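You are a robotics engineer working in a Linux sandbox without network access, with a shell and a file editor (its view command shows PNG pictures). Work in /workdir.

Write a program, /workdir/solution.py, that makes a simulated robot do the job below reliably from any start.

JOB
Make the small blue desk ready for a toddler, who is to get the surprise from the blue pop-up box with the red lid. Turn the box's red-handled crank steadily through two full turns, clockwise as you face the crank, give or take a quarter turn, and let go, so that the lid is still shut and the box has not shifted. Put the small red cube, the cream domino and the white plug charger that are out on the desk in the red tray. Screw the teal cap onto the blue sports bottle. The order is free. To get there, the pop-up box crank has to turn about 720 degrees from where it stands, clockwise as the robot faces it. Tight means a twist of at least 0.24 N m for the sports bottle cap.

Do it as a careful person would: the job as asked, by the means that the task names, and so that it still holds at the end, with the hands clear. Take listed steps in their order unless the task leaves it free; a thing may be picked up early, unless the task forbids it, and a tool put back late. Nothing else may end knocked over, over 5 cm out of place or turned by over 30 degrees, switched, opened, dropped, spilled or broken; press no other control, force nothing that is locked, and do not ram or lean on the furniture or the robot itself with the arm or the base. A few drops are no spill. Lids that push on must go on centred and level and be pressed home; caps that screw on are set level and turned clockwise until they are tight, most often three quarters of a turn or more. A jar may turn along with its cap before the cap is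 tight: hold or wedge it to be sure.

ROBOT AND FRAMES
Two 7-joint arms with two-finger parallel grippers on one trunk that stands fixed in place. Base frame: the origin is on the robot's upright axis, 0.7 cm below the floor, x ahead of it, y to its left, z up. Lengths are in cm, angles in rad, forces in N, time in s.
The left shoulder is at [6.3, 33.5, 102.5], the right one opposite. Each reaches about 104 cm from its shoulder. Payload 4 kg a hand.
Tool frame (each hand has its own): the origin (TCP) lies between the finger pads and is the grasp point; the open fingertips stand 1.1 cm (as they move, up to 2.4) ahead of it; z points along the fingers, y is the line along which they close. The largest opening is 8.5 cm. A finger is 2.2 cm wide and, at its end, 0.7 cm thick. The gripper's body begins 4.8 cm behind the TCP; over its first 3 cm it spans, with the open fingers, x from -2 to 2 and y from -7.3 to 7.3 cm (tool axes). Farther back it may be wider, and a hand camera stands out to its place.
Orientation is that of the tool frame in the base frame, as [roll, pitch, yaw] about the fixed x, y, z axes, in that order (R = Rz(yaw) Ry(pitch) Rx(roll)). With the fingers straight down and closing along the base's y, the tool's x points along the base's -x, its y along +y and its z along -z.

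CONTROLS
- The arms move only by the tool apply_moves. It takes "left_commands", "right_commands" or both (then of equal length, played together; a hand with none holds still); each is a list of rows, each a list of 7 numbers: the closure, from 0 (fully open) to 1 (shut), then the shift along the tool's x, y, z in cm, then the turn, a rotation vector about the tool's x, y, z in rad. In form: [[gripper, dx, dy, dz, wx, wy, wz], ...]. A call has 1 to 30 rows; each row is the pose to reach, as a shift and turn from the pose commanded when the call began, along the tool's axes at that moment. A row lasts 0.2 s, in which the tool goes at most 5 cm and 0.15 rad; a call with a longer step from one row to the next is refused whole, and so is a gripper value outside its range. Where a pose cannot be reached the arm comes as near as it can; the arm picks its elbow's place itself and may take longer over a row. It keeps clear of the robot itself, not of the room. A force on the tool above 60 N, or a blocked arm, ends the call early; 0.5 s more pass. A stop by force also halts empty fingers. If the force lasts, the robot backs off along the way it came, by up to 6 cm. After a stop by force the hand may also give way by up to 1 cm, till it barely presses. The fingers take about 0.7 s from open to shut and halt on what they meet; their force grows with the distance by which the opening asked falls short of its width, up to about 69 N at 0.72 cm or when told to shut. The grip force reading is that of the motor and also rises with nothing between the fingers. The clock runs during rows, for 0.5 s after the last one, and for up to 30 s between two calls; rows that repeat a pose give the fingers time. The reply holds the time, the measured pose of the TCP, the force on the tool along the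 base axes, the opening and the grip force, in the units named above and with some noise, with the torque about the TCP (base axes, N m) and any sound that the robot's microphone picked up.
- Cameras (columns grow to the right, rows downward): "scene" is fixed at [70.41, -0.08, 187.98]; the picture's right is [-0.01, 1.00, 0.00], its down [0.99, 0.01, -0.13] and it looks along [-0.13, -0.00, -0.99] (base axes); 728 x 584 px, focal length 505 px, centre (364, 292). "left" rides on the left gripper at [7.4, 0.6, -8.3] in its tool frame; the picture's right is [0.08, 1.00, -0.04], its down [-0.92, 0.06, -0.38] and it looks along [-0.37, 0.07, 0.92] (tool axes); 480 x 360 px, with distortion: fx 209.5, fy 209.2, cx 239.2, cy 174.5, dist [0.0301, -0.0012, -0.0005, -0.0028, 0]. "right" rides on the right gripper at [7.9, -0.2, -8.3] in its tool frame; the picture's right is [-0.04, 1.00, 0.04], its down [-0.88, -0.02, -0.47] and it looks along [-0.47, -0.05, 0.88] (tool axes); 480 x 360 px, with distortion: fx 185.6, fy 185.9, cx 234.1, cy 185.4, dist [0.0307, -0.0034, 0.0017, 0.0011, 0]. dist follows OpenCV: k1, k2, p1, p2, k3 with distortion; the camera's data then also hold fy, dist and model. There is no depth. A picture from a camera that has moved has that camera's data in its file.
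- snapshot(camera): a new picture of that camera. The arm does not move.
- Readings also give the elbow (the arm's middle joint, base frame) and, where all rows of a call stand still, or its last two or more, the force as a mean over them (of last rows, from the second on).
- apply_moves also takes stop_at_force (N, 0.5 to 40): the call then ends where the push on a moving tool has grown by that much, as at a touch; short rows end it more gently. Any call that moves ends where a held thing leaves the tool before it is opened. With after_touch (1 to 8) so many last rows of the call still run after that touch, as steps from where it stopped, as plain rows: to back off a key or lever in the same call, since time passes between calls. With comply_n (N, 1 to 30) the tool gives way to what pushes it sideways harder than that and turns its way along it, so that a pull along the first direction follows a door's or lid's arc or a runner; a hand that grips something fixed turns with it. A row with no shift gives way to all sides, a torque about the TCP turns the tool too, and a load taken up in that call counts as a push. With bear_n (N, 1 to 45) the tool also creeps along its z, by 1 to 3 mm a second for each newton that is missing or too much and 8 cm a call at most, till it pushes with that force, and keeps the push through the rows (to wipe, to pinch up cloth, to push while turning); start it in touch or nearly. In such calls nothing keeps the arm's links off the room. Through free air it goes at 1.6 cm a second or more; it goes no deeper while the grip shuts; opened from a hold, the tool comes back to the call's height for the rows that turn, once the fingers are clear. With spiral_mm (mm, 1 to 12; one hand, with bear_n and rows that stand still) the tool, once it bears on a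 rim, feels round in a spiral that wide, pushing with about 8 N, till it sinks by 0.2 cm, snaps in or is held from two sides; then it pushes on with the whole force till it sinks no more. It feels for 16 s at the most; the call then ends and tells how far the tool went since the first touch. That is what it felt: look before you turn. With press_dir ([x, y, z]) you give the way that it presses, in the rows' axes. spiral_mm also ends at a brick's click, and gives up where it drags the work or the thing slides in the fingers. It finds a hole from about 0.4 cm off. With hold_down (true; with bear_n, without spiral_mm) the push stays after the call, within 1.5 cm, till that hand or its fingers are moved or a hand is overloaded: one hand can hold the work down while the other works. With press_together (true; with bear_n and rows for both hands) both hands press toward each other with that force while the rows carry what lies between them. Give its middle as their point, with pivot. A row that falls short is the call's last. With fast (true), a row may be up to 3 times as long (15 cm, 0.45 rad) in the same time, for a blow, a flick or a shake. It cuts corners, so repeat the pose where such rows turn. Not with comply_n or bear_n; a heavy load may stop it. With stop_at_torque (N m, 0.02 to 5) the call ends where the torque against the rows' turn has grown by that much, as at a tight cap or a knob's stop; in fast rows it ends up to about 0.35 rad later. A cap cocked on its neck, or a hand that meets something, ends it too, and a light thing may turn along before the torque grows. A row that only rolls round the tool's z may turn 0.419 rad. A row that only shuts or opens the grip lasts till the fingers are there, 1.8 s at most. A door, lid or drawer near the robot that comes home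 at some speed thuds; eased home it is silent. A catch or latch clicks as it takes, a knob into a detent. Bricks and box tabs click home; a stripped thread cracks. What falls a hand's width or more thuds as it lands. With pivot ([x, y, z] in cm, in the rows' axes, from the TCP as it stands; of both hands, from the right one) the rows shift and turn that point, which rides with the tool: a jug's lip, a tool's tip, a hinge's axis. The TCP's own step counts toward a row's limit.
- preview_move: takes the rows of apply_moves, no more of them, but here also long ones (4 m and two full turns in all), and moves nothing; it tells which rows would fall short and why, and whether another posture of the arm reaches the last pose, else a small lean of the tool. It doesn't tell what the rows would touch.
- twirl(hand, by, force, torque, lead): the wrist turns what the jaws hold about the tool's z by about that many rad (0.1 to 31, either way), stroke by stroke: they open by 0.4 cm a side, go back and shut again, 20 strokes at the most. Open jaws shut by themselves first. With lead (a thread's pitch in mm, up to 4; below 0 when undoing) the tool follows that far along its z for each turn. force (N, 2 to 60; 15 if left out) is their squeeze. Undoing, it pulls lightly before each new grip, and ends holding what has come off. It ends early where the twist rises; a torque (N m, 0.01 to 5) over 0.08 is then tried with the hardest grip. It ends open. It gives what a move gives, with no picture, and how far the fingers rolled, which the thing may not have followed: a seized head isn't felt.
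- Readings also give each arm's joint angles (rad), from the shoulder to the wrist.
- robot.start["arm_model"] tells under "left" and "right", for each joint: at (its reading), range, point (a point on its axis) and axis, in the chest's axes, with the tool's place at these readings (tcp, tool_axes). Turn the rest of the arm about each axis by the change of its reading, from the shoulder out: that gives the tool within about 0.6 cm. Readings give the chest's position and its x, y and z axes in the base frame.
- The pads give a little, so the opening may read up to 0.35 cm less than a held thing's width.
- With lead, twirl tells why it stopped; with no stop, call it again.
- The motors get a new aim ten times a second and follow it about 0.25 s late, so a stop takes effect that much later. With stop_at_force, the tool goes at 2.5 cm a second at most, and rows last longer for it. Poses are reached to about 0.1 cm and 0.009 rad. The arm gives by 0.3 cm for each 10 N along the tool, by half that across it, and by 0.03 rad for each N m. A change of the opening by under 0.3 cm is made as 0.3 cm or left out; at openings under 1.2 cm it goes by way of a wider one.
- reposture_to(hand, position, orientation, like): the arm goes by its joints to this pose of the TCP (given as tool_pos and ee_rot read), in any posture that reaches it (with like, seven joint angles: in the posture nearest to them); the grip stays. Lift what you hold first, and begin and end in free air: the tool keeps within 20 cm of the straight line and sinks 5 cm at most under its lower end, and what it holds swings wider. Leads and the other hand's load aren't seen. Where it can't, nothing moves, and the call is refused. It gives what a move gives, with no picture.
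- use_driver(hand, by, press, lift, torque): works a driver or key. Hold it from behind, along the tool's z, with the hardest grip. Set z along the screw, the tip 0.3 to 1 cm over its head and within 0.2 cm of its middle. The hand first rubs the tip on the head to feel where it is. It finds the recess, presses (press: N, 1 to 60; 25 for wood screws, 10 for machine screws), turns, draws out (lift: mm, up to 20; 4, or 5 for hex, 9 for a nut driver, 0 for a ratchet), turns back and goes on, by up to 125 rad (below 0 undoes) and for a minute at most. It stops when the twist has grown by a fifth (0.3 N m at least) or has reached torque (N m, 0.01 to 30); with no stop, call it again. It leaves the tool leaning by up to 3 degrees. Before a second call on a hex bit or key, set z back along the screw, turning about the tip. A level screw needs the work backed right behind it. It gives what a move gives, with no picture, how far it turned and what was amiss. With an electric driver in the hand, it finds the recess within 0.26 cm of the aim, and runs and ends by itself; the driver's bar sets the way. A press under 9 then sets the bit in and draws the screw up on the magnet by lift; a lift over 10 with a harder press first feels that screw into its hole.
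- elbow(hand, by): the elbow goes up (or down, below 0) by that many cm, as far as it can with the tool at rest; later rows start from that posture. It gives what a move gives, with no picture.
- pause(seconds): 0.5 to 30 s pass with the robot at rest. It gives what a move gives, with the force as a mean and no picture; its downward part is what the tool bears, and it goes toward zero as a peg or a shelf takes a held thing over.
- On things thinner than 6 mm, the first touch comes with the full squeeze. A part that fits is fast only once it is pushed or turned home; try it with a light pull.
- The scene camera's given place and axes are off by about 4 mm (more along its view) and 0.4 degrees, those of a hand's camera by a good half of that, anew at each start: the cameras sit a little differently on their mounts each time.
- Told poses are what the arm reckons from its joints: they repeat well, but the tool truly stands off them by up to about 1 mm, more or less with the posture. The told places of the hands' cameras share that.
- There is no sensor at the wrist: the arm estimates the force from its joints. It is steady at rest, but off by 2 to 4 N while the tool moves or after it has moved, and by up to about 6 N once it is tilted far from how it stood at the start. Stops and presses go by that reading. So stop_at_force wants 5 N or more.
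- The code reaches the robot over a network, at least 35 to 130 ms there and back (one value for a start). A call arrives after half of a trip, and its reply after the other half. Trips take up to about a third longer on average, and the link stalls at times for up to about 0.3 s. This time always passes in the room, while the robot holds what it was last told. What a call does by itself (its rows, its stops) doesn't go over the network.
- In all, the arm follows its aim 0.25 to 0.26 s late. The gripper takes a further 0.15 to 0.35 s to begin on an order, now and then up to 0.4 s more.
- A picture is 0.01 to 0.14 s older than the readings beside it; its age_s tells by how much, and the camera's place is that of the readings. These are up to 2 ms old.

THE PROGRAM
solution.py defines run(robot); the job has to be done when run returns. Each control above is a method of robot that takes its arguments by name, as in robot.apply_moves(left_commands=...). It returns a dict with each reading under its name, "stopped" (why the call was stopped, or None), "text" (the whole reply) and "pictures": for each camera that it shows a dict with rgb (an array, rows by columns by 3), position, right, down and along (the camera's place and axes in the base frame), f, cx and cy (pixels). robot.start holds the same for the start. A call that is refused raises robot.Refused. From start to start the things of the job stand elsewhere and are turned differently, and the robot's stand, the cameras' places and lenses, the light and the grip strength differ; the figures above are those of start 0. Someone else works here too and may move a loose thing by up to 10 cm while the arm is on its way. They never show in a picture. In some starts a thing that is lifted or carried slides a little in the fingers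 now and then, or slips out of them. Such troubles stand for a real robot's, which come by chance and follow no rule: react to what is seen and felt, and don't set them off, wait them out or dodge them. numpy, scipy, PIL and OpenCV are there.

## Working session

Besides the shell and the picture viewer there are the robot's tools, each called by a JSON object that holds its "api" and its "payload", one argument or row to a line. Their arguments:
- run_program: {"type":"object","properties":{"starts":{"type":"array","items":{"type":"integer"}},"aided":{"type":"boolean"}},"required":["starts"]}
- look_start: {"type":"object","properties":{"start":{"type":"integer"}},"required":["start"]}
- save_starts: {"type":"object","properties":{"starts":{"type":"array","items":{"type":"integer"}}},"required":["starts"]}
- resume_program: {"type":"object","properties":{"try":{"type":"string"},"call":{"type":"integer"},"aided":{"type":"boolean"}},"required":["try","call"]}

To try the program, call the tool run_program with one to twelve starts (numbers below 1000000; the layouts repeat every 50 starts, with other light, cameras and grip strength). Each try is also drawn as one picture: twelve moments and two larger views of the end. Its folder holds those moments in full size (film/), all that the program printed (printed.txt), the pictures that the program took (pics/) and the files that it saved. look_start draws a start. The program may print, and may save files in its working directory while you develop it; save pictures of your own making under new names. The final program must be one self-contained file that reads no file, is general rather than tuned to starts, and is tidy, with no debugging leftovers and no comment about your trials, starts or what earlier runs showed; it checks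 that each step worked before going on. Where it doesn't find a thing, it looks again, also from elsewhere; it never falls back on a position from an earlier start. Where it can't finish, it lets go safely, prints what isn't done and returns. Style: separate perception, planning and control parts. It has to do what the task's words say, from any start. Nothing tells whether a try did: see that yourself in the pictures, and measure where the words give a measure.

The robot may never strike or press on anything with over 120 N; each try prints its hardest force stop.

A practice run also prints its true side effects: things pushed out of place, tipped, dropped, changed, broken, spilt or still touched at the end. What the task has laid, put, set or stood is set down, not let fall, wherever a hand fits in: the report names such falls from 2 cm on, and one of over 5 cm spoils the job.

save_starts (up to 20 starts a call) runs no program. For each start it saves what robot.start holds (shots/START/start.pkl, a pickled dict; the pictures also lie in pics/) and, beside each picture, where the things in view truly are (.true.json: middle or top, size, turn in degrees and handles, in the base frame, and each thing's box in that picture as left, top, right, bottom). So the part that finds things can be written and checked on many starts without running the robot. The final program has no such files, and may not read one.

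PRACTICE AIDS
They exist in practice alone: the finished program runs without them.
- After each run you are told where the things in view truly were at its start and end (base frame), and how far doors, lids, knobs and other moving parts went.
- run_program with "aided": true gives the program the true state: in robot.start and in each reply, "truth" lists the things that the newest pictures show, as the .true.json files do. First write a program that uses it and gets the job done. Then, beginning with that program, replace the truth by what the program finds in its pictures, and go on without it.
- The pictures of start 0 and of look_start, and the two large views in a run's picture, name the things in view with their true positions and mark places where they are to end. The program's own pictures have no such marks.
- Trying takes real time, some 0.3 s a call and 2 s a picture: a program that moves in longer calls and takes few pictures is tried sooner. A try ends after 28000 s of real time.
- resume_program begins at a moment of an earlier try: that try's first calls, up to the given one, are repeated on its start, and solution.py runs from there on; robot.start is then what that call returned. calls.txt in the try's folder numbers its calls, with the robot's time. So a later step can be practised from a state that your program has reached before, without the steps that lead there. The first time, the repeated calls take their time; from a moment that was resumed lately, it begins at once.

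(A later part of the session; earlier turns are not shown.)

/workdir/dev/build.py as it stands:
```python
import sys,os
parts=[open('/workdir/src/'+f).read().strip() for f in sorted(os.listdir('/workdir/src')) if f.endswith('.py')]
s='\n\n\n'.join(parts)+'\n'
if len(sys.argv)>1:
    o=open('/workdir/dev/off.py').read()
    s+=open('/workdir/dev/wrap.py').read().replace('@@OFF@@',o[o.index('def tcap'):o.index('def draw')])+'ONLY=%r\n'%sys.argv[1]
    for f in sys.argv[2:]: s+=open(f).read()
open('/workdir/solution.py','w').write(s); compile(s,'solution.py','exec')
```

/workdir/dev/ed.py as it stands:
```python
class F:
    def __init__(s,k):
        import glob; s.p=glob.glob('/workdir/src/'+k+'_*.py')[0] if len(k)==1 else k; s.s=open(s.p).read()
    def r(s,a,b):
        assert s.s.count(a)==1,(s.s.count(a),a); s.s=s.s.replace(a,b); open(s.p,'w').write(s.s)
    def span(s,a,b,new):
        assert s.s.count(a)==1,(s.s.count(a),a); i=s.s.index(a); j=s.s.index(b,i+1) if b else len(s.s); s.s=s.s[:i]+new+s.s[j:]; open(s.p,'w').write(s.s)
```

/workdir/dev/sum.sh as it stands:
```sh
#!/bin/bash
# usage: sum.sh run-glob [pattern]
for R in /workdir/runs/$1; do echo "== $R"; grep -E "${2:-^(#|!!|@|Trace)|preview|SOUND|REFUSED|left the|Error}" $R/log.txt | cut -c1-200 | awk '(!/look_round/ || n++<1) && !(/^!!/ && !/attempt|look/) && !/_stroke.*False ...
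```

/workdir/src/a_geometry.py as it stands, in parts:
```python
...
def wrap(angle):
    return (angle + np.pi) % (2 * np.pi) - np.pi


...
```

```bash
cd /workdir && python3 - <<'E'
exec(open('/workdir/dev/ed.py').read())
e=F('/workdir/dev/wrap.py')
e.r("o=_W.setdefault(n,t)\n","o=_W.setdefault(n,t)\n            if 'centre' not in t: continue\n")
E
python3 dev/build.py dhucw; cat src/d_control.py; cat src/c_planning.py
```

```text
# =============================================================================
# Control: moving an arm and feeling what happens
# =============================================================================

class Setback(Exception):
    """A step didn't work out; the job looks again and decides what to do."""


class Slipped(Setback):
    """What the hand held has left the fingers."""


class Link:
    """The robot together with its latest readings."""

    def __init__(self, robot):
        self.robot = robot
        self.readings = robot.start

    def act(self, control, **arguments):
        """Run a control that gives readings; return why it stopped early, if it did."""
        try:
            self.readings = getattr(self.robot, control)(**arguments)
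        except self.robot.Refused as refusal:
            raise Setback(f"the robot refused {control}: {refusal}") from None
        return self.readings["stopped"]

    def picture(self, camera):
        return self.robot.snapshot(camera=camera)["pictures"][camera]


class Arm:
    """One arm. Its aim is the pose last commanded, which differs from its pose while it presses."""
    MAX_ROWS = 30

    def __init__(self, link, side):
        self.link, self.side = link, side
        self.closure = 0.0
        self.load = None
        self.aim = self.pose

    def reading(self, name):
        return np.array(self.link.readings[f"{self.side}_{name}"], float)

    @property
    def pose(self):
        return Pose(self.reading("tool_pos"), Rotation.from_euler("xyz", self.reading("ee_rot")).as_matrix())

    @property
    def opening(self):
        return float(self.reading("gripper_width"))

    @property
    def hand(self):
        """The hand's shape in tool axes, with what it holds."""
        return hand_balls(self.opening) if self.load is None else self.load

    def balls(self):
        """Hand and forearm as they stand."""
        forearm = Balls(np.linspace(wrist_of(self.pose), self.reading("elbow"), 7), np.full(7, 5.5))
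        return Balls(self.pose.to_base(self.hand.centres), self.hand.radii).joined(forearm)

    def _rows(self, poses):
        start, rows, before = self.aim, [], np.zeros(3)
        for pose in poses:
            turn = start.turn_to(pose)
            if np.linalg.norm(turn - before) > np.pi:
                turn *= 1 - 2 * np.pi / np.linalg.norm(turn)
            before = turn
            rows.append([self.closure, *start.to_tool(pose.p).tolist(), *turn.tolist()])
        return {f"{self.side}_commands": rows}

    def can_follow(self, poses):
        """Whether the arm reaches all these poses in turn, from its present posture."""
        way = interpolate([self.aim, *poses], 100.0, 0.8)[:self.MAX_ROWS]
        try:
            return "fall short" not in self.link.robot.preview_move(**self._rows(way))["text"]
        except self.link.robot.Refused:
            return False

    def play(self, poses, **options):
        """One call with a row for each pose; returns why it stopped early, if it did."""
        stopped = self.link.act("apply_moves", **self._rows(poses), **options)
        self.aim = self.pose if stopped else poses[-1]
        if self.load is not None and (self.opening < 0.3 or "left the tool" in (stopped or "")):
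            self.load = None
            raise Slipped(f"the {self.side} hand lost what it held")
        return stopped

    def move(self, *poses, step=3.5, turn=0.12):
        """Go through poses in free air."""
        way = interpolate([self.aim, *poses], step, turn)
        for first in range(0, len(way), self.MAX_ROWS):
            stopped = self.play(way[first:first + self.MAX_ROWS])
            if stopped or np.linalg.norm(self.pose.p - self.aim.p) > 2.0:
                self.aim = self.pose
                raise Setback(f"the {self.side} hand didn't get there: {stopped or 'out of reach'}")
        self.aim = self.pose

    def settle(self, pose, step=2.0):
        """Go to pose and take out what is left of the error."""
        for _ in range(3):
            self.move(pose, step=step)
            if np.linalg.norm(self.pose.p - pose.p) < 0.1 and np.linalg.norm(self.pose.turn_to(pose)) < 0.012:
                break

    def feel(self, *poses, force=8.0, step=0.5):
        """Go slowly through poses; True if something stopped the hand on the way."""
        way = interpolate([self.aim, *poses], step, 0.05)
        return any(self.play(way[first:first + self.MAX_ROWS], stop_at_force=force)
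                   for first in range(0, len(way), self.MAX_ROWS))

    def press_down(self, force):
        """Push down on what the hand touches and keep pushing."""
        down = (self.aim.axes.T @ -UP).tolist()
        self.play([self.aim] * 8, bear_n=force, press_dir=down, hold_down=True)

    def open_to(self, opening):
        self.load = None
        self.closure = float(np.clip(1 - opening / FULL_OPENING, 0, 1))
        for _ in range(2):
            if abs(self.opening - opening) > 0.2:
                self.play([self.aim])

    def grip(self, width, tolerance):
        """Shut the fingers; True if they halt at about that width."""
        self.closure = 1.0
        for _ in range(2):
            self.play([self.aim])
            if self.reading("grasp_force") > 20:
                break
        return abs(self.opening - width) < tolerance

    def carry(self, solid):
        """From now on the gripped solid counts as part of the hand."""
        self.load = loaded_hand(self.opening, self.pose, solid)

    def is_twisted(self):
        """Whether the arm has wound itself away from its plain posture."""
        joints, plain = self.reading("joint angles"), posture(self.side, self.pose)
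        return np.abs(joints - plain).max() > 0.6

    def reposture(self, pose):
        """Go to a pose in free air by the joints, ending in the plain posture."""
        self.link.act("reposture_to", hand=self.side, position=pose.p.tolist(),
                      orientation=Rotation.from_matrix(pose.axes).as_euler("xyz").tolist(),
                      like=posture(self.side, pose).tolist())
        self.aim = self.pose


def twist_between(arm, holder):
    """The torque with which one hand turns clockwise, seen from above, against the other."""
    return float(arm.reading("ft_torque")[2] - holder.reading("ft_torque")[2]) / 2


# =============================================================================
# Planning: reach, clearance, grasps and paths
# =============================================================================

SIDES = {"left": 1.0, "right": -1.0}
UPPER_ARM, FOREARM, HAND_LENGTH = 42.1, 31.4, 31.0
NEAREST_WRIST, FARTHEST_WRIST = 26.5, 72.0
FULL_OPENING = 8.5
FINGER_HALF_WIDTH, FINGER_THICKNESS = 1.1, 0.75
LOOK_DISTANCE = 8.0
THIN = 1.5
SIDE_GRIP_TILT = 80 * DEG
FIRST_TURN = 35 * DEG


def other_side(side):
    return "left" if side == "right" else "right"


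def shoulder(side):
    return np.array([6.3, 33.5 * SIDES[side], 102.5])


def outward(side, point):
    return bearing(point - shoulder(side))


def wrist_of(pose):
    return pose.p - HAND_LENGTH * pose.axes[:, 2]


def tip_lead(opening):
    """How far the fingertips stand ahead of the TCP; they close along an arc."""
    return np.sqrt(5.715 ** 2 - (opening / 2 - 0.5) ** 2) * 0.93 - 2.9


def lowest_tip(pose, opening):
    """The height of the lowest corner of the fingertips."""
    return pose.p[2] + pose.axes[2, 2] * tip_lead(opening) - FINGER_HALF_WIDTH * abs(pose.axes[2, 0])


@lru_cache(maxsize=None)
def _hand_balls(opening):
    tip, half = tip_lead(opening), opening / 2
    balls = []
    for side in (-1, 1):
        for back in np.linspace(0.3, 3.6, 6):
            r = 0.33 + 0.08 * back
            balls += [(x * (1.15 - r), side * (half + r), tip - back, r) for x in (-1, 0, 1)]
        links = [((half + 2.2, tip - 5.6), (5.6 + 0.1 * opening, tip - 10.6), 0.95),
                 ((half + 0.8, tip - 4.5), (1.3, -7.7), 0.8)]
        for start, end, r in links:
            balls += [(x * (2 - r), side * y, z, r)
                      for y, z in np.linspace(start, end, 5) for x in (-1, 1)]
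        balls += [(7.7, side * 0.9, -9.6, 1.9)]
        balls += [(5.4, side * 2.2, z, 2.6) for z in (-13.5, -16.5)]
    balls += [(0, y, -6.8, 2.0) for y in (-1.8, 0, 1.8)]
    balls += [(0, 0, z, 4.0) for z in (-10.5, -13)]
    balls += [(0, 0, z, 4.9) for z in np.linspace(-17, -HAND_LENGTH, 5)]
    balls = np.array(balls)
    return Balls(balls[:, :3], balls[:, 3])


def hand_balls(opening):
    """Fingers, gripper, camera and wrist in tool axes."""
    return _hand_balls(round(float(min(opening, FULL_OPENING)), 1))


def loaded_hand(opening, pose, solid):
    """The hand together with a solid that it has gripped at pose."""
    skin = pose.to_tool(solid.skin())
    return hand_balls(opening).joined(Balls(skin, np.zeros(len(skin))))


def elbow_up(side, wrist):
    """Azimuth, shoulder pitch and elbow bend that put the wrist there."""
    reach = wrist - shoulder(side)
    span = np.clip(np.linalg.norm(reach), UPPER_ARM - FOREARM + 1, UPPER_ARM + FOREARM - 0.01)
    lift = np.arccos((UPPER_ARM ** 2 + span ** 2 - FOREARM ** 2) / (2 * UPPER_ARM * span))
    bend = np.arccos((span ** 2 - UPPER_ARM ** 2 - FOREARM ** 2) / (2 * UPPER_ARM * FOREARM))
    return bearing(reach), np.arctan2(np.hypot(*reach[:2]), reach[2]) - lift, bend


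def posture(side, pose):
    """Joint angles for a pose, with the elbow up and the wrist least twisted."""
    azimuth, pitch, bend = elbow_up(side, wrist_of(pose))
    forearm = yaw_matrix(azimuth) @ turn_about((0, 1, 0), pitch + bend)
    m = forearm.T @ pose.axes @ yaw_matrix(np.pi)
    roll, spin = np.arctan2(m[1, 2], m[0, 2]), np.arctan2(m[2, 1], -m[2, 0])
    flex = np.arccos(np.clip(m[2, 2], -1, 1))
    if abs(roll) + abs(spin) > np.pi:
        roll, flex, spin = wrap(roll + np.pi), -flex, wrap(spin + np.pi)
    sign = SIDES[side]
    return np.array([-sign * azimuth, pitch, 0.0, bend, sign * roll, flex, sign * spin])


def strain(side, pose):
    """How awkward a pose is for an arm: about 0 if easy, infinite if out of reach."""
    wrist = wrist_of(pose)
    span = np.linalg.norm(wrist - shoulder(side))
    trunk = min(apart(wrist, shoulder(each)) for each in SIDES)
    if not NEAREST_WRIST <= span <= FARTHEST_WRIST or (trunk < 16 and wrist[2] < 120):
        return np.inf
    roll, flex, spin = np.abs(posture(side, pose)[4:])
    if flex > 1.95 or spin > 2.7:
        return np.inf
    return (max(0, span - 67) / 4 + max(0, 33 - span) / 5 + max(0, 24 - trunk) / 8
            + 3 * max(0, flex - 1.6) + max(0, spin - 1.6) + 0.1 * (roll + spin))


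def arm_balls(side, poses, hand):
    """Hand and forearm at these poses, in the base frame."""
    centres = []
    for pose in poses:
        wrist = wrist_of(pose)
        azimuth, pitch, _ = elbow_up(side, wrist)
        elbow = shoulder(side) + UPPER_ARM * (heading(azimuth) * np.sin(pitch) + UP * np.cos(pitch))
        centres += [pose.to_base(hand.centres), np.linspace(wrist, elbow, 7)]
    return Balls(np.vstack(centres), np.tile(np.r_[hand.radii, [5.5] * 7], len(poses)))


def clearances(side, poses, hand, obstacles):
    """The gap between the arm and the nearest obstacle at each pose."""
    arm = arm_balls(side, poses, hand)
    gaps = np.min([each.distance(arm.centres) for each in obstacles], axis=0) - arm.radii
    return gaps.reshape(len(poses), -1).min(axis=1)


def clearance(side, poses, hand, obstacles):
    return float(clearances(side, poses, hand, obstacles).min())


def cheapest_first(options):
    """The plans of (cost, plan) pairs in order, leaving out impossible ones."""
    return [plan for cost, plan in sorted(options, key=lambda each: each[0]) if np.isfinite(cost)]


def rest_pose(side, target):
    """A pose in front of the desk from which the hand's camera looks at target."""
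    place = np.array([38.0, 30.0 * SIDES[side] + 0.5 * target[1], 117.0])
    return Pose(place, hand_axes(0.7 * bearing(target - place), 52 * DEG))


def ready_pose(side, pose, desk):
    """A pose of the same attitude in free air on the arm's own side, where it can change its posture."""
    options = []
    for x, y, z in product((35, 45, 55), (15, 25, 35, 45), (42, 50)):
        place = np.array([x, y * SIDES[side] + 0.3 * desk.foot[1], desk.top[2] + z])
        options.append((strain(side, Pose(place, pose.axes)) + apart(place, pose.p) / 100, Pose(place, pose.axes)))
    return min(options, key=lambda each: each[0])[1]


def lookout_poses(world):
    """Poses over the desk from which to see behind the tall things."""
    depth, width, height = world.desk.size
    for along, across in product((-0.25, 0.05), (-0.3, 0.0, 0.3)):
        place = world.desk.to_base((along * depth, across * width, height + 37))
        options = []
        for side, tilt in product(SIDES, (25 * DEG, 40 * DEG, 55 * DEG)):
            pose = Pose(place, hand_axes(outward(side, place), tilt))
            if clearance(side, [pose], hand_balls(FULL_OPENING), world.obstacles()) > 2:
                options.append((strain(side, pose) + tilt + apart(place, shoulder(side)) / 50, (side, pose)))
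        yield from cheapest_first(options)[:1]


def halfway_round(side, start, goal):
    """A pose between two others whose wrist keeps well away from the shoulder."""
    axes = start.axes @ Rotation.from_rotvec(start.turn_to(goal) / 2).as_matrix()
    wrist = (wrist_of(start) + wrist_of(goal)) / 2
    wrist = wrist + heading(outward(side, wrist)) * max(0, 32 - apart(wrist, shoulder(side)))
    pose = Pose(wrist + HAND_LENGTH * axes[:, 2], axes)
    is_backward = abs(wrap(pose.azimuth - outward(side, pose.p))) > 2.2
    return pose.swung(pose.p, np.pi) if is_backward else pose


def candidate_ways(side, start, goal, desk, lift_cost):
    """Ways from start to goal, straight, by a detour or at a greater height; short and low ones first."""
    depth, width, height = desk.size
    halfway = halfway_round(side, start, goal)
    vias = [None, halfway.p, (start.p + goal.p) / 2]
    vias += [desk.to_base((u * depth, v * width, 0))
             for u, v in product((-0.5, -0.3, -0.1, 0.1, 0.25), np.linspace(-0.45, 0.45, 7))]
    low, high = sorted((start.p[2], goal.p[2]))
    levels = [None] + [z for z in high + np.array([0, 2, 4, 7, 12, 18, 26, 34]) if z < height + 56]
    options = []
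    for via, level in product(vias, levels):
        way = [start, goal]
        if level is not None:
            way[1:1] = [Pose(at_height(pose.p, level), pose.axes) for pose in (start, goal)]
        if via is not None:
            way.insert(len(way) // 2, Pose(at_height(via, level or (low + high) / 2), halfway.axes))
        length = sum(np.linalg.norm(b.p - a.p) for a, b in zip(way, way[1:]))
        lift = (level or high) - high
        over_edge = 0 if via is None else max(0, desk.flat_distance(via) + 4)
        options.append((length + lift_cost * (lift + over_edge) + 2 * (via is not None), way))
    return cheapest_first(options)
< truncated lines 352-425 >
...dy.top, 15)
        hidden = min(each.distance(sight).min() for each in tall) < 1.5
        cost = (effort + 1.2 * abs(tilt) + 0.5 * (tilt < 0) + 10 * abs(lean) + 2 * hidden
                + 2.5 * max(0, 1.3 - gap) + (2 - spare) + 0.3 * (width - min(item.body.size[:2])))
        options.append((cost, Grasp(side, pose, above, width + spare, width)))
    return sorted(options, key=lambda each: each[0])


def moved_with(pose, solid, target):
    """Where the hand is once the solid that it took at pose stands as target."""
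    return pose.swung(solid.foot, target.yaw - solid.yaw).shifted(target.foot - solid.foot)


def tray_spots(world, item, is_last):
    """Free places on the tray's floor with their costs; the middle is kept for the last thing."""
    inner, whole = world.tray.inner, item.whole
    others = [each.whole for each in world.items.values() if each.name != item.name]
    options = []
    for along, across, turn in product(np.linspace(-0.36, 0.36, 17), (0, -0.15, 0.15), range(24)):
        foot = inner.to_base((along * inner.size[0], across * inner.size[1], 0))
        spot = Solid(foot, whole.size, inner.yaw + turn * 15 * DEG)
        skin = spot.skin()
        gap = min([-inner.flat_distance(skin).max() - 0.25]
                  + [each.flat_distance(skin).min() for each in others])
        if gap < 0.25:
            continue
        free_middle = (np.sign(along) * inner.to_own(skin)[:, 0]).min() if along else -whole.size[0] / 2
        overhang = max(0, world.desk.flat_distance(foot) + 2)
        cost = 2 * max(0, 1.0 - gap) + abs(across) + overhang
        options.append((cost - (0.2 * gap if is_last else 0.5 * free_middle), spot))
    return sorted(options, key=lambda each: each[0])


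def desk_spots(world, item):
    """Free places on the desk, nearer to the tray, where a thing can be gripped anew."""
    depth, width, height = world.desk.size
    obstacles = world.obstacles(item.name)
    options = []
    for u, v in product(np.linspace(-0.35, 0.2, 6), np.linspace(-0.4, 0.4, 13)):
        foot = world.desk.to_base((u * depth, v * width, height))
        gap = min(each.distance(foot + UP) for each in obstacles)
        if gap > 6 and apart(foot, item.body.foot) > 6:
            cost = max(apart(foot, shoulder(side)) for side in SIDES) / 5 - min(gap, 10) / 2
            options += [(cost, Solid(foot, item.whole.size, turn * np.pi / 4)) for turn in range(8)]
    return sorted(options, key=lambda each: each[0])


def release_opening(width):
    return width + 0.8


def set_down_poses(world, item, grasp, spots, count):
    """Up to count clear poses that set the gripped item on one of the spots, with their costs."""
    obstacles = world.obstacles(item.name)
    hand = hand_balls(release_opening(grasp.width))
    options = []
    for cost, spot in spots:
        if len(options) >= count and cost > options[count - 1][0]:
            break
        pose = moved_with(grasp.pose, item.whole, spot)
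        effort = max(strain(grasp.side, pose), strain(grasp.side, pose.raised(5)))
        if np.isfinite(effort):
            gap = clearance(grasp.side, [pose.raised(z) for z in (0, 2.5, 5)], hand, obstacles)
            if gap > 0.15:
                options.append((cost + effort + 2.5 * max(0, 0.9 - gap), (pose, spot)))
                options.sort(key=lambda each: each[0])
    return options[:count]


def plan_transfer(world, item, spots, sides):
    """Grasps of the item after which it can be set on one of the spots, best first."""
    options = []
    for cost, grasp in item_grasps(world, item, sides):
        if len(options) >= 8:
            break
        options += [(cost + more, grasp) for more, _ in set_down_poses(world, item, grasp, spots, 1)]
    return cheapest_first(options)


# --- The cap and the bottle --------------------------------------------------

def side_grip(centre, azimuth, tilt=SIDE_GRIP_TILT):
    return Pose(centre, hand_axes(azimuth, tilt))


def backed_off(pose, by):
    """The pose drawn back on the level, against the way that the fingers point."""
    return pose.shifted(-by * heading(pose.azimuth))


def cap_grasps(world, side):
    """Grasps of the cap's wall that keep the fingers off its spout, best first."""
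    cap, hand = world.cap, hand_balls(FULL_OPENING)
    obstacles = world.obstacles("cap")
    options = []
    for swing, tilt in product(np.arange(-100, 101, 10) * DEG, np.array([25, 35, 45, 52, 60]) * DEG):
        azimuth = outward(side, cap.foot) + swing
        height = 0.35 + tip_lead(cap.width) * np.cos(tilt) + FINGER_HALF_WIDTH * np.sin(tilt)
        pose = backed_off(side_grip(cap.foot + UP * height, azimuth, tilt), 0.3)
        above = backed_off(pose, 3.5).raised(6.5)
        effort = max(strain(side, pose), strain(side, above))
        if not np.isfinite(effort):
            continue
        way = [above] + interpolate([above, pose], 1.5, 1.0)
        gap = clearance(side, way, hand, obstacles)
        spout_gap = min(clearance(side, way, hand, [cap.spout]),
                        clearance(side, [pose], hand_balls(cap.width), [cap.spout]))
        if gap > 0.5 and spout_gap > 0:
            cost = effort + max(0, 2 - gap) + 3 * max(0, 0.9 - spout_gap) + 2 * abs(tilt - 52 * DEG)
            options.append((cost, Grasp(side, pose, above, FULL_OPENING, cap.width)))
    return cheapest_first(options)


def neck_views(over):
    """Two poses from which the hand sees the neck past the cap that it holds over it."""
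    across = 4 * over.axes[:, 1]
    return [backed_off(over, 14).shifted(side * across).raised(0.5) for side in (-1, 1)]


def capping_poses(side, grip, cap, bottle, obstacles):
    """Poses that hold the cap, as gripped at grip, 1 cm over the mouth, with room for a first turn."""
    options = []
    for swing in np.arange(-20, 61, 10) * DEG:
        turn = outward(side, bottle.mouth) + swing - grip.azimuth
        over = grip.swung(cap.foot, turn).shifted(bottle.mouth + UP - cap.foot)
        way = neck_views(over) + [over, over.raised(-3), over.raised(-3).swung(bottle.mouth, -FIRST_TURN)]
        gap = clearance(side, way, hand_balls(FULL_OPENING), obstacles)
        if gap > 1:
            effort = max(strain(side, pose) for pose in way)
            options.append((effort + 0.5 * max(0, 3 - gap) + 0.3 * abs(swing - FIRST_TURN), over))
    return cheapest_first(options)


def helix(pose, radius, depth):
    """Poses that circle about pose while they sink by depth, a fifth of a cm a lap."""
    return [pose.shifted(radius * heading(2 * np.pi * sunk / 0.2) - UP * sunk)
            for sunk in np.arange(0, depth, 0.2 / 8)] + [pose.raised(-depth)]


def stroke_azimuths(side, centre, obstacles):
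    """The longest clockwise run of azimuths at which a side grip of centre is possible."""
    best, run = [], []
    for swing in np.arange(70, -51, -10) * DEG:
        azimuth = outward(side, centre) + swing
        pose = side_grip(centre, azimuth)
        if strain(side, pose) < 1.5 and clearance(side, [pose], hand_balls(FULL_OPENING), obstacles) > 1.2:
            run = run + [azimuth]
            best = max(best, run, key=len)
        else:
            run = []
    return best


def bottle_holds(world, side, bottle, cap):
    """Poses at which side holds the bottle, each with the other hand's strokes, best first."""
    obstacles = world.obstacles("cap", "bottle")
    hand, seated = hand_balls(FULL_OPENING), cap.seated_on(bottle)
    options = []
    for swing, tilt, share in product(np.array([0, -12, 12, -24]) * DEG,
                                      (76 * DEG, 86 * DEG), (0.6, 0.72)):
        centre = bottle.foot + UP * share * bottle.height
        pose = side_grip(centre, outward(side, centre) + swing * SIDES[side], tilt)
        way = [backed_off(pose, by) for by in (0, 3, 6, 9)]
        effort = max(strain(side, way[0]), strain(side, way[-1]))
        if effort > 1.3:
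            continue
        gap = clearance(side, way, hand, obstacles + [world.desk])
        if gap < 1.5 or clearance(side, [pose], hand, seated.solids()) < 0.5:
            continue
        strokes = stroke_azimuths(other_side(side), seated.wall.middle,
                                  obstacles + [arm_balls(side, way, hand)])
        if len(strokes) >= 3:
            cost = effort + 0.5 * max(0, 3 - gap) - 0.3 * min(len(strokes), 5)
            options.append((cost, (pose, strokes[-5:])))
    return cheapest_first(options)


def bottle_carries(world, side, bottle, place, height):
    """Pairs of side grips, height over the desk, that take the bottle straight to place."""
    obstacles = world.obstacles("bottle", "cap")
    options = []
    for swing in np.arange(-30, 31, 10) * DEG:
        azimuth = outward(side, bottle.mouth) + swing
        start, end = (side_grip(at_height(each, bottle.foot[2] + height), azimuth)
                      for each in (bottle.foot, place))
        way = [backed_off(start, 9), start, end, backed_off(end, 7)]
        if clearance(side, interpolate(way, 3.0, 1.0), hand_balls(FULL_OPENING), obstacles) > 1.5:
            options.append((max(strain(side, pose) for pose in way) + 0.3 * abs(swing), (start, end)))
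    return cheapest_first(options)


def capping_place(world, side):
    """The place nearest to the bottle where side can cap it while the other hand holds it."""
    bottle, cap = world.bottle, world.cap
    radius = bottle.BOOT_WIDTH * bottle.height / 2
    obstacles = world.obstacles("bottle", "cap") if world.is_capped else world.obstacles("bottle")
    grasps = cap_grasps(world, side)[:6]
    shifts = [np.zeros(3)] + [far * heading(angle) for far in np.arange(3, 34, 3)
                              for angle in np.array([135, 120, 150, 105, 165, 90, 180, 75, 200, 60, 225, 270]) * DEG]
    for shift in shifts:
        place = bottle.foot + shift
        if shift.any():
            track = np.linspace(bottle.foot, place, 12) + UP * 0.5
            gaps = np.min([each.distance(track) for each in obstacles], axis=0) - radius
            if (gaps.min() < min(1.5, gaps[0] - 0.1) or gaps[-1] < 2
                    or world.desk.flat_distance(place) > -radius - 2):
                continue
        moved = bottle.standing_at(place)
        if (bottle_holds(world, other_side(side), moved, cap)
                and (world.is_capped or any(capping_poses(side, grasp.pose, cap, moved, obstacles)
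                                            for grasp in grasps))
                and (not shift.any() or bottle_carries(world, side, bottle, place, bottle.height))):
            return place
    return None


# --- The crank ---------------------------------------------------------------

class Cranking(NamedTuple):
    """Shut fingertips that push the handle round from behind.

    The handle doesn't spin on its arm, so a grip on it would drag the box along.
    The fingers keep their attitude: slant is their angle to the shaft, and roll
    turns the plane of that slant about the shaft, away from upright.
    """
    side: str
    slant: float
    roll: float

    def pose(self, box, angle):
        """Where the hand is when its fingertips have pushed the crank to angle."""
        shaft = heading(box.yaw)
        rolled = turn_about(shaft, self.roll)
        up = rolled @ UP
        right = np.cross(shaft, up)
        sin, cos = np.sin(self.slant), np.cos(self.slant)
        length = box.HANDLE_LENGTH * box.edge
        overlap = 0.75 * length
        # Seen along the shaft, the part of the fingers beside the handle is a rectangle.
        low = -tip_lead(0) * sin - FINGER_HALF_WIDTH * cos
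        high = -tip_lead(0) * sin + FINGER_HALF_WIDTH * cos + overlap * sin / cos
        half = FINGER_THICKNESS
        corners = np.array([(half, low), (-half, low), (-half, high), (half, high), (half, low)])
        # In each quarter turn the handle rolls round one corner and slides along the next side.
        own = (angle - self.roll) % (2 * np.pi)
        quarter = min(int(own / (np.pi / 2)), 3)
        share = own / (np.pi / 2) - quarter
        normal = (quarter + min(1, 2 * share)) * np.pi / 2
        touch = corners[quarter] + max(0, 2 * share - 1) * (corners[quarter + 1] - corners[quarter])
        across = (box.THROW * box.edge * np.array([np.sin(own), np.cos(own)]) - touch
                  - box.HANDLE_RADIUS * box.edge * np.array([np.cos(normal), -np.sin(normal)]))
        depth = overlap - length / 2 - tip_lead(0) * cos - FINGER_HALF_WIDTH * sin
        return Pose(box.hub + shaft * depth + right * across[0] + up * across[1],
                    rolled @ hand_axes(box.yaw, np.pi / 2 - self.slant))

    def lap(self, box):
        return [self.pose(box, box.crank + angle) for angle in np.arange(-30, 331, 45) * DEG]

    def entry(self, box):
        """The pose in front of the crank from which the fingers go in behind the handle."""
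        return self.lap(box)[0].shifted(-4.5 * heading(box.yaw))

    def lookout(self, box):
        """The pose in front of the crank from which the hand sees the handle wherever it stands."""
        return self.entry(replace(box, crank=self.roll + 110 * DEG)).shifted(-3.5 * heading(box.yaw))


def lid_press(box, azimuth, tilt, back):
    """The pose at which shut fingertips just touch the lid."""
    axes = hand_axes(azimuth, tilt)
    tip = box.lid_top + heading(box.yaw) * back + UP * FINGER_HALF_WIDTH * np.sin(tilt)
    return Pose(tip - axes[:, 2] * tip_lead(0), axes)


def plan_cranking(world):
    """Ways to crank with one hand, each with the other's (azimuth, tilt, back) on the lid."""
    box, shut = world.box, hand_balls(0)
    obstacles = world.obstacles("box")
    options = []
    for side, slant, roll in product(SIDES, (30 * DEG, 38 * DEG), np.arange(-50, 51, 25) * DEG):
        cranking = Cranking(side, slant, roll)
        way = [cranking.lookout(box), cranking.entry(box)] + cranking.lap(box)
        effort = max(strain(side, pose) for pose in way)
        if not np.isfinite(effort):
            continue
        gap = clearance(side, way, shut, obstacles + [box.body, box.latch])
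        if gap < 0.8 or clearance(side, way, shut, [world.desk]) < 0.4:
            continue
        swept, holder, presses = arm_balls(side, way, shut), other_side(side), []
        for swing, tilt, back in product(np.arange(-60, 61, 30) * DEG, np.arange(0, 46, 15) * DEG, (0, 2.5)):
            press = (outward(holder, box.lid_top) + swing, tilt, back)
            poses = [lid_press(box, *press).raised(z) for z in (0, 5)]
            more = max(strain(holder, pose) for pose in poses)
            if np.isfinite(more):
                room = clearance(holder, poses, shut, obstacles + [swept])
                if room > 1.5:
                    presses.append((more + tilt + 0.1 * back + 0.4 * max(0, 6 - room), press))
        for more, press in sorted(presses)[:2]:
            cost = effort + more + 2 * slant + 0.5 * abs(roll) + max(0, 1.5 - gap)
            options.append((cost, (cranking, press)))
    return cheapest_first(options)
```

{"api": "run_program", "payload": {
  "starts": [0,1,8],
  "aided": true
}}

```text
start 0: the program ran to its end; ended at 456 s after 250 calls; force stops 0; side effects: none; picture: runs/017_start0/film.png
truly, at the start (base frame, cm): pop-up box crank middle [50.6, -0.9, 86.8], turned to 0.0 degrees (shut 0.0, open 360.0); cube block middle [69.3, 8.8, 78.2], turned -135.0 degrees; domino tray middle [59.9, 28.9, 77.9], turned -28.0 degrees; domino middle [67.8, 36.6, 77.0], turned 175.0 degrees; domino tray top [59.9, 28.9, 77.0], turned -28.0 degrees; plug charger middle [57.6, 41.5, 77.9], turned -42.0 degrees; sports bottle middle [82.4, -19.0, 90.2], turned -172.0 degrees; pop-up box lid middle [60.2, -0.7, 90.7], turned to 0.5 degrees (shut 0.0, open 115.0); pop-up box middle [60.2, -0.9, 83.5], turned 180.0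 degrees; sports bottle cap middle [57.0, -22.4, 79.4], turned -90.0 degrees
truly, at the end (base frame, cm): pop-up box crank middle [50.7, -0.7, 86.8], turned to 714.0 degrees (shut 0.0, open 360.0); cube block middle [58.6, 29.4, 78.6], turned 152.0 degrees; domino tray middle [60.0, 28.9, 77.9], turned -28.0 degrees; domino middle [54.8, 31.8, 77.4], turned -118.0 degrees; domino tray top [60.0, 28.9, 77.0], turned -28.0 degrees; plug charger middle [64.1, 26.6, 78.3], turned 61.0 degrees; sports bottle middle [82.6, -19.0, 90.2], turned -173.0 degrees; sports bottle cap middle [57.0, -22.4, 79.4], turned -90.0 degrees; pop-up box lid middle [60.2, -0.8, 90.7], turned to 0.1 degrees (shut 0.0, open 115.0)
truly, parts that move: pop-up box crank turns from 0 (shut) to 360 (open) degrees: 0 at the start, 0 to 714 on the way, 714 at the end; pop-up box lid turns from 0 (shut) to 115 (open) degrees: 0.5 at the start, 0 to 0.5 on the way, 0.1 at the end; small desk drawer slides from 0 (shut) to 318 (open) mm: 0 at the start, 0 to 0 on the way, 0 at the end; pop-up box frog slides from 0 (shut) to 106 (open) mm: 1.2 at the start, 1.1 to 1.2 on the way, 1.2 at the end
Setback in screwing the cap onto the bottle: the fingers didn't close on the bottle.
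Setback in screwing the cap onto the bottle: the fingers didn't close on the bottle.
Setback in screwing the cap onto the bottle: the fingers didn't close on the bottle.
Setback in turning the crank twice (it has turned 0 degrees): the robot refused reposture_to: it found no way there; nothing moved.
Setback in turning the crank twice (it has turned 0 degrees): the robot refused reposture_to: it found no way there; nothing moved.
Setback in screwing the cap onto the bottle: the fingers didn't close on the bottle.
Setback in screwing the cap onto the bottle: the fingers didn't close on the bottle.
Setback in screwing the cap onto the bottle: the fingers didn't close on the bottle.
Not done: screwing the cap onto the bottle.

start 1: the program ran to its end; ended at 431 s after 215 calls; force stops 0; side effects: none; picture: runs/017_start1/film.png
truly, at the start (base frame, cm): pop-up box crank middle [52.3, 17.8, 75.9], turned to 0.0 degrees (shut 0.0, open 360.0); cube block middle [81.6, 26.9, 68.3], turned 119.0 degrees; domino tray middle [64.8, 34.7, 68.0], turned -152.0 degrees; domino middle [60.0, 55.8, 67.2], turned 143.0 degrees; domino tray top [64.8, 34.7, 67.2], turned -152.0 degrees; plug charger middle [52.8, 52.9, 68.0], turned -26.0 degrees; sports bottle middle [85.1, 4.9, 78.9], turned 47.0 degrees; pop-up box lid middle [60.7, 18.6, 79.4], turned to 0.5 degrees (shut 0.0, open 115.0); sports bottle cap middle [59.3, -0.7, 69.4], turned -86.0 degrees; pop-up box middle [60.7, 18.4, 73.0], turned -176.0 degrees
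truly, at the end (base frame, cm): pop-up box crank middle [52.4, 17.8, 75.9], turned to 719.7 degrees (shut 0.0, open 360.0); cube block middle [66.1, 35.4, 68.6], turned 119.0 degrees; domino tray middle [64.8, 34.7, 68.0], turned -152.0 degrees; domino middle [70.1, 37.5, 67.6], turned 118.0 degrees; domino tray top [64.8, 34.7, 67.2], turned -152.0 degrees; plug charger middle [60.9, 32.6, 68.4], turned 118.0 degrees; sports bottle middle [85.3, 4.8, 78.9], turned 46.0 degrees
truly, parts that move: pop-up box crank turns from 0 (shut) to 360 (open) degrees: 0 at the start, 0 to 719.7 on the way, 719.7 at the end; pop-up box lid turns from 0 (shut) to 115 (open) degrees: 0.5 at the start, 0 to 0.5 on the way, 0 at the end; small desk drawer slides from 0 (shut) to 281 (open) mm: 0 at the start, 0 to 0 on the way, 0 at the end; pop-up box frog slides from 0 (shut) to 94 (open) mm: 1 at the start, 1 to 1 on the way, 1 at the end
Setback in screwing the cap onto the bottle: the fingers didn't close on the bottle.
Setback in screwing the cap onto the bottle: the fingers didn't close on the bottle.
Setback in screwing the cap onto the bottle: the fingers didn't close on the bottle.
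Setback in screwing the cap onto the bottle: the fingers didn't close on the bottle.
Setback in screwing the cap onto the bottle: the fingers didn't close on the bottle.
Setback in screwing the cap onto the bottle: the fingers didn't close on the bottle.
Not done: screwing the cap onto the bottle.

start 8: the program ran to its end; ended at 414 s after 223 calls; force stops 0; side effects: none; picture: runs/017_start8/film.png
truly, at the start (base frame, cm): pop-up box crank middle [48.9, -19.7, 86.9], turned to 0.0 degrees (shut 0.0, open 360.0); cube block middle [61.8, -3.6, 78.2], turned 5.0 degrees; domino tray middle [78.2, -8.7, 77.9], turned 151.0 degrees; domino middle [66.3, 18.1, 77.0], turned -115.0 degrees; domino tray top [78.2, -8.7, 77.0], turned 151.0 degrees; plug charger middle [58.2, 18.7, 77.9], turned 104.0 degrees; sports bottle middle [87.5, -45.0, 90.3], turned -44.0 degrees; pop-up box lid middle [58.6, -19.4, 90.9], turned to 0.5 degrees (shut 0.0, open 115.0); pop-up box middle [58.6, -19.6, 83.5], turned -179.0 degrees
truly, at the end (base frame, cm): pop-up box crank middle [48.9, -19.8, 86.9], turned to 723.5 degrees (shut 0.0, open 360.0); cube block middle [77.6, -8.5, 78.6], turned 61.0 degrees; domino tray middle [78.2, -8.7, 77.9], turned 151.0 degrees; domino middle [72.5, -5.6, 77.4], turned -118.0 degrees; domino tray top [78.2, -8.7, 77.0], turned 151.0 degrees; plug charger middle [82.8, -11.0, 78.3], turned 47.0 degrees; sports bottle middle [87.5, -44.8, 90.3], turned -43.0 degrees; pop-up box lid middle [58.6, -19.3, 90.8], turned to 0.0 degrees (shut 0.0, open 115.0); sports bottle cap middle [55.6, -41.3, 79.5], turned -89.0 degrees; pop-up box middle [58.6, -19.5, 83.5], turned -179.0 degrees
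truly, parts that move: pop-up box crank turns from 0 (shut) to 360 (open) degrees: 0 at the start, 0 to 723.5 on the way, 723.5 at the end; pop-up box lid turns from 0 (shut) to 115 (open) degrees: 0.5 at the start, 0 to 0.5 on the way, 0 at the end; small desk drawer slides from 0 (shut) to 321 (open) mm: 0 at the start, 0 to 0 on the way, 0 at the end; pop-up box frog slides from 0 (shut) to 107 (open) mm: 1.1 at the start, 1.1 to 1.1 on the way, 1.1 at the end
Setback in putting the charger in the tray: the charger isn't where it was.
Setback in screwing the cap onto the bottle: the fingers didn't close on the bottle.
Setback in screwing the cap onto the bottle: the fingers didn't close on the bottle.
Setback in screwing the cap onto the bottle: the fingers didn't close on the bottle.
Setback in screwing the cap onto the bottle: the fingers didn't close on the bottle.
Setback in screwing the cap onto the bottle: the fingers didn't close on the bottle.
Setback in screwing the cap onto the bottle: the fingers didn't close on the bottle.
Not done: screwing the cap onto the bottle.
```

```bash
cd /workdir && dev/sum.sh '017_start0'; grep -h "grip<_holding\|grip<_carry" runs/017*/log.txt | head -20 | cut -c1-200; grep -n "class Bottle" -A52 src/a_geometry.py
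```

```text
== /workdir/runs/017_start0
# 5 look_round lev -0.3|lid 0.4 -0.2 -0.0|hdl 0.4 0.0 -0.2 -0.0|bot 0.7 -0.2 -0.6|cap 0.0 -0.0 0|tray 0.1 0.1 0.9 -0.6|cub 0.3 0.2 0.2 -6|dom 0.4 0.4 0.1 0|cha 0.1 0.3 0.1 0
# 11 _follow dom -0.2 0.2 0.1 0
# 15 _touch_desk lev 0.1
# 16 _pick domino left az -4 tilt 0 w 2.57 of 4.6
# 20 _find_tray 0.1 -0.2
# 23 _set_down dom -0.1 -0.2 0.1 0 [54.8, 31.8, 77.4] y-118.0 t0 z77.0
# 37 _follow cha 0.0 0.3 0.0 0
# 40 _pick charger left az -42 tilt 0 w 3.81 of 5.0
# 44 _find_tray -0.4 -0.1
# 49 _set_down cha -0.1 -0.2 0.0 0 [64.1, 26.6, 78.3] y61.0 t0 z77.0
# 63 _follow cub -0.0 0.1 0.3 0
# 68 _pick cube left az 45 tilt 20 w 3.21 of 5.3
# 72 _find_tray -0.5 0.4
@ 75 cube block moved [-0.1 -0.1 -0.4] tilt 0
# 75 _set_down cub 0.2 0.3 0.3 0 [58.6, 29.4, 78.6] y152.0 t0 z77.0
# 87 _reach_round_bottle bot -0.1 -0.1 -0.6 az 10 tilt 80
!! 90 attempt the fingers didn't close on the bottle
# 102 _reach_round_bottle bot -0.1 -0.1 -0.6 az 10 tilt 80
!! 105 attempt the fingers didn't close on the bottle
# 116 _reach_round_bottle bot -0.1 -0.1 -0.6 az 10 tilt 80
!! 119 attempt the fingers didn't close on the bottle
    130 preview right hand would fall short: row 2 (row 2: the arm would meet the other arm; short by 7.7 cm and 0.192 rad; another posture of the arm reaches the last pose)
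    134 reposture_to REFUSED it found no way there; nothing moved
!! 134 attempt the robot refused reposture_to: it found no way there; nothing moved
    148 preview right hand would fall short: row 2 (row 2: the arm would meet the other arm; short by 6.6 cm and 0.157 rad; another posture of the arm reaches the last pose)
    152 reposture_to REFUSED it found no way there; nothing moved
!! 152 attempt the robot refused reposture_to: it found no way there; nothing moved
# 169 _measure_box turned 3 hdl 0.3 -0.1 0.0 0.2 crank 0.0 lid [60.2, -0.7, 90.7] now 0.1
# 172 _measure_box turned 4 hdl 0.3 -0.1 0.0 0.0 crank -0.0 lid [60.2, -0.8, 90.7] now -0.0
# 179 _measure_box turned 232 hdl 0.3 -0.2 -0.2 -0.0 crank 239.7 lid [60.2, -0.8, 90.7] now -0.0
# 187 _measure_box turned 486 hdl 0.2 0.1 0.0 0.1 crank 482.3 lid [60.2, -0.8, 90.7] now -0.0
# 194 _measure_box turned 711 hdl 0.3 -0.1 0.0 0.1 crank 714.0 lid [60.2, -0.8, 90.7] now -0.0
# 211 _reach_round_bottle bot -0.1 -0.1 -0.6 az 10 tilt 80
!! 214 attempt the fingers didn't close on the bottle
# 226 _reach_round_bottle bot -0.0 -0.1 -0.6 az 10 tilt 80
!! 229 attempt the fingers didn't close on the bottle
# 241 _reach_round_bottle bot -0.2 -0.1 -0.6 az 10 tilt 80
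!! 244 attempt the fingers didn't close on the bottle
    88 R grip<_carry_bottle<_bring_within_reach t 132.7 [82.33, -19.12, 101.94] F [0.3, 1.1, -2.3] Tz -0.23 0.12 w 6.64 66.7  
    103 R grip<_carry_bottle<_bring_within_reach t 162.4 [82.3, -19.13, 101.87] F [-0.4, 1.7, -1.8] Tz -0.19 0.31 w 6.72 68.3  
    117 R grip<_carry_bottle<_bring_within_reach t 191.2 [82.42, -19.13, 101.94] F [0.1, 1.8, -1.4] Tz 0.04 0.15 w 6.64 66.9  
    212 R grip<_carry_bottle<_bring_within_reach t 383.6 [82.45, -19.01, 101.89] F [0.5, 0.9, -2.2] Tz -0.27 0.23 w 6.67 67.6  
    227 R grip<_carry_bottle<_bring_within_reach t 412.6 [82.39, -19.03, 101.89] F [0.3, 1.1, -2.1] Tz -0.06 0.43 w 6.67 67.8  
    242 R grip<_carry_bottle<_bring_within_reach t 442.4 [82.4, -19.13, 101.93] F [0.6, 0.7, 0.7] Tz -0.09 0.19 w 6.67 66.8  
    90 R grip<_carry_bottle<_bring_within_reach t 157.7 [85.33, 4.94, 89.38] F [0.9, -1.3, -3.7] Tz 0.39 0.26 w 5.8 85.2  
    105 R grip<_carry_bottle<_bring_within_reach t 190.5 [85.4, 4.86, 89.4] F [1.0, -0.4, -2.1] Tz 0.34 0.09 w 5.8 86.2  
    120 R grip<_carry_bottle<_bring_within_reach t 221.8 [85.2, 4.79, 89.48] F [2.2, 1.1, -1.2] Tz 0.15 0.16 w 5.76 86.5  
    179 R grip<_carry_bottle<_bring_within_reach t 352.7 [85.37, 4.83, 89.48] F [1.5, -0.5, -2.5] Tz 0.06 0.25 w 5.72 85.5  
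    193 R grip<_carry_bottle<_bring_within_reach t 384.5 [85.39, 4.8, 89.45] F [0.5, -1.9, -3.1] Tz 0.19 0.2 w 5.76 85.7  
    207 R grip<_carry_bottle<_bring_within_reach t 416.6 [85.43, 4.87, 89.33] F [1.4, -0.8, -2.0] Tz 0.38 0.38 w 5.84 86.6  
    98 R grip<_carry_bottle<_bring_within_reach t 157.2 [87.71, -45.05, 102.43] F [1.4, -0.7, 0.0] Tz -0.3 0.4 w 6.4 35.8  
    113 R grip<_carry_bottle<_bring_within_reach t 183.1 [87.65, -45.02, 102.45] F [-1.3, -0.2, -0.7] Tz -0.32 0.3 w 6.4 35.4  
    128 R grip<_carry_bottle<_bring_within_reach t 209.5 [87.64, -45.05, 102.46] F [1.1, 2.3, -3.3] Tz -0.8 0.31 w 6.4 35.4  
    186 R grip<_carry_bottle<_bring_within_reach t 347.7 [87.72, -44.92, 102.35] F [-2.4, 1.0, -4.2] Tz -0.52 0.31 w 6.48 35.5  
    200 R grip<_carry_bottle<_bring_within_reach t 375.1 [87.68, -44.9, 102.4] F [0.5, 0.3, -3.1] Tz -0.46 0.22 w 6.4 35.8  
    215 R grip<_carry_bottle<_bring_within_reach t 402.9 [87.62, -44.92, 102.44] F [-0.1, 0.0, -4.1] Tz -0.34 0.27 w 6.4 35.8  
297:class Bottle:
298-    """An upright bottle; its parts are given as shares of its height."""
299-    mouth: np.ndarray
300-    height: float
301-    NECK_WIDTH, BODY_WIDTH, BOOT_WIDTH = 0.208, 0.28, 0.31
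302-    BOOT_TOP, BODY_TOP, NECK_FOOT = 0.32, 0.84, 0.9
303-
304-    @property
305-    def foot(self):
306-        return self.mouth - UP * self.height
307-
308-    def part(self, width, low, high):
309-        return Solid(self.foot + UP * low * self.height,
310-                     tuple(np.multiply((width, width, high - low), self.height)), is_round=True)
311-
312-    @property
313-    def neck(self):
314-        return self.part(self.NECK_WIDTH, self.NECK_FOOT, 1.0)
315-
316-    @property
317-    def body(self):
318-        return self.part(self.BODY_WIDTH, self.BOOT_TOP, self.BODY_TOP)
319-
320-    def solids(self):
321-        return [self.part(self.BOOT_WIDTH, 0.0, self.BOOT_TOP),
322-                self.part(self.BODY_WIDTH, self.BOOT_TOP, self.NECK_FOOT), self.neck]
323-
324-    def standing_at(self, place):
325-        return Bottle(at_height(place, self.mouth[2]), self.height)
326-
327-
328-@dataclass(eq=False)
329-class Cap:
330-    """A round cap whose spout points along its x; parts as shares of its width."""
331-    foot: np.ndarray
332-    width: float
333-    yaw: float
334-    WALL_HEIGHT, FULL_HEIGHT, SPOUT_REACH, SPOUT_WIDTH = 0.42, 0.815, 0.59, 0.25
335-    SEAT_DEPTH = 0.245
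336-    WIDTH_PER_BOTTLE = 0.2555
337-
338-    @property
339-    def wall(self):
340-        return Solid(self.foot, tuple(np.multiply((1, 1, self.WALL_HEIGHT), self.width)),
341-                     self.yaw, True)
342-
343-    @property
344-    def spout(self):
345-        length = self.SPOUT_REACH + 0.2
346-        foot = np.multiply((self.SPOUT_REACH - length / 2, 0, self.WALL_HEIGHT), self.width)
347-        size = np.multiply((length, self.SPOUT_WIDTH, self.FULL_HEIGHT - self.WALL_HEIGHT), self.width)
348-        return Solid(self.wall.to_base(foot), tuple(size), self.yaw)
349-
```

```bash
cd /workdir && sed -n 193,272p src/c_planning.py
```

```text
        lift = (level or high) - high
        over_edge = 0 if via is None else max(0, desk.flat_distance(via) + 4)
        options.append((length + lift_cost * (lift + over_edge) + 2 * (via is not None), way))
    return cheapest_first(options)


def routes(side, start, goal, hand, obstacles, desk, margin, lift_cost):
    """Clear ways from start to goal as lists of poses; those that keep the margin come first."""
    at_ends = clearances(side, [start, goal], hand, obstacles)
    narrow = []
    for way in candidate_ways(side, start, goal, desk, lift_cost):
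        poses = interpolate(way, 2.0, 0.12)
        spans = np.linalg.norm([wrist_of(pose) - shoulder(side) for pose in poses], axis=1)
        if spans.min() < NEAREST_WRIST - 1 or spans.max() > FARTHEST_WRIST + 0.7:
            continue
        from_ends = cdist([pose.p[:2] for pose in poses], [start.p[:2], goal.p[:2]])
        wanted = (at_ends - 0.3 + 0.15 * from_ends).min(axis=1)
        gaps = clearances(side, poses, hand, obstacles)
        if (gaps > np.minimum(wanted, margin)).all():
            yield way[1:]
        elif (gaps > np.minimum(wanted, 0.5)).all():
            narrow.append(way[1:])
    yield from narrow


def escape(side, pose, hand, obstacles):
    """The end of the freest short way out of a tight place; None if the hand is free already."""
    if clearance(side, [pose], hand, obstacles) > 1.2:
        return None
    ends = [pose.shifted(-6 * pose.axes[:, 2]), pose.raised(6), backed_off(pose, 6)]
    return max(ends, key=lambda end: clearances(side, interpolate([pose, end], 1.0, 1.0), hand, obstacles).sum()
               - min(strain(side, end), 20))


# --- Small things into the tray ----------------------------------------------

class Grasp(NamedTuple):
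    side: str
    pose: Pose
    above: Pose
    opening: float
    width: float


def pinch_pose(body, azimuth, tilt, lean, width, opening):
    """The pose at which the pads close on the middle of a small block."""
    height = body.size[2]
    gap = 0.12 if height < THIN else 0.3 * height
    tip_height = (gap * np.cos(tilt) ** 2 + FINGER_HALF_WIDTH * abs(np.sin(tilt))
                  + opening / 2 * abs(np.sin(lean)))
    rise = height / 2 - tip_height
    ahead = np.tan(tilt) * rise if rise >= 0 or tilt == 0 else np.clip(-rise / np.tan(tilt), -0.8, 0.8)
    axes = hand_axes(azimuth, tilt, lean)
    tip = body.foot + UP * tip_height + heading(azimuth) * ahead
    return Pose(tip - axes[:, 2] * tip_lead(width), axes)


def item_grasps(world, item, sides):
    """Clear grasps of a small thing with their costs."""
    obstacles = world.obstacles(item.name)
    tall = [each for each in obstacles if each.size[2] > 5]
    tilts = np.array([0, 15, -15, 30, -30, 42, 54]) * DEG
    leans = (0.0,) if item.body.size[2] < THIN else (0.0, 14 * DEG, -14 * DEG)
    options = []
    for side, quarter, tilt, lean, spare in product(sides, range(4), tilts, leans, (2.0, 1.1)):
        width = item.body.size[1 - quarter % 2]
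        if (item.pins and quarter % 2) or width + spare > FULL_OPENING:
            continue
        pose = pinch_pose(item.body, item.body.yaw + quarter * np.pi / 2, tilt, lean, width, width + spare)
        above = pose.shifted(-LOOK_DISTANCE * pose.axes[:, 2])
        effort = max(strain(side, each) for each in (pose, above, pose.raised(4)))
        if not np.isfinite(effort):
            continue
        way = interpolate([above, pose, pose.raised(4)], 2.0, 1.0)
        gap = clearance(side, [above] + way, hand_balls(width + spare), obstacles)
        if gap < 0.15:
            continue
        sight = np.linspace(above.to_base(np.array([7.7, 0, -8.3])), item.body.top, 15)
        hidden = min(each.distance(sight).min() for each in tall) < 1.5
        cost = (effort + 1.2 * abs(tilt) + 0.5 * (tilt < 0) + 10 * abs(lean) + 2 * hidden
```

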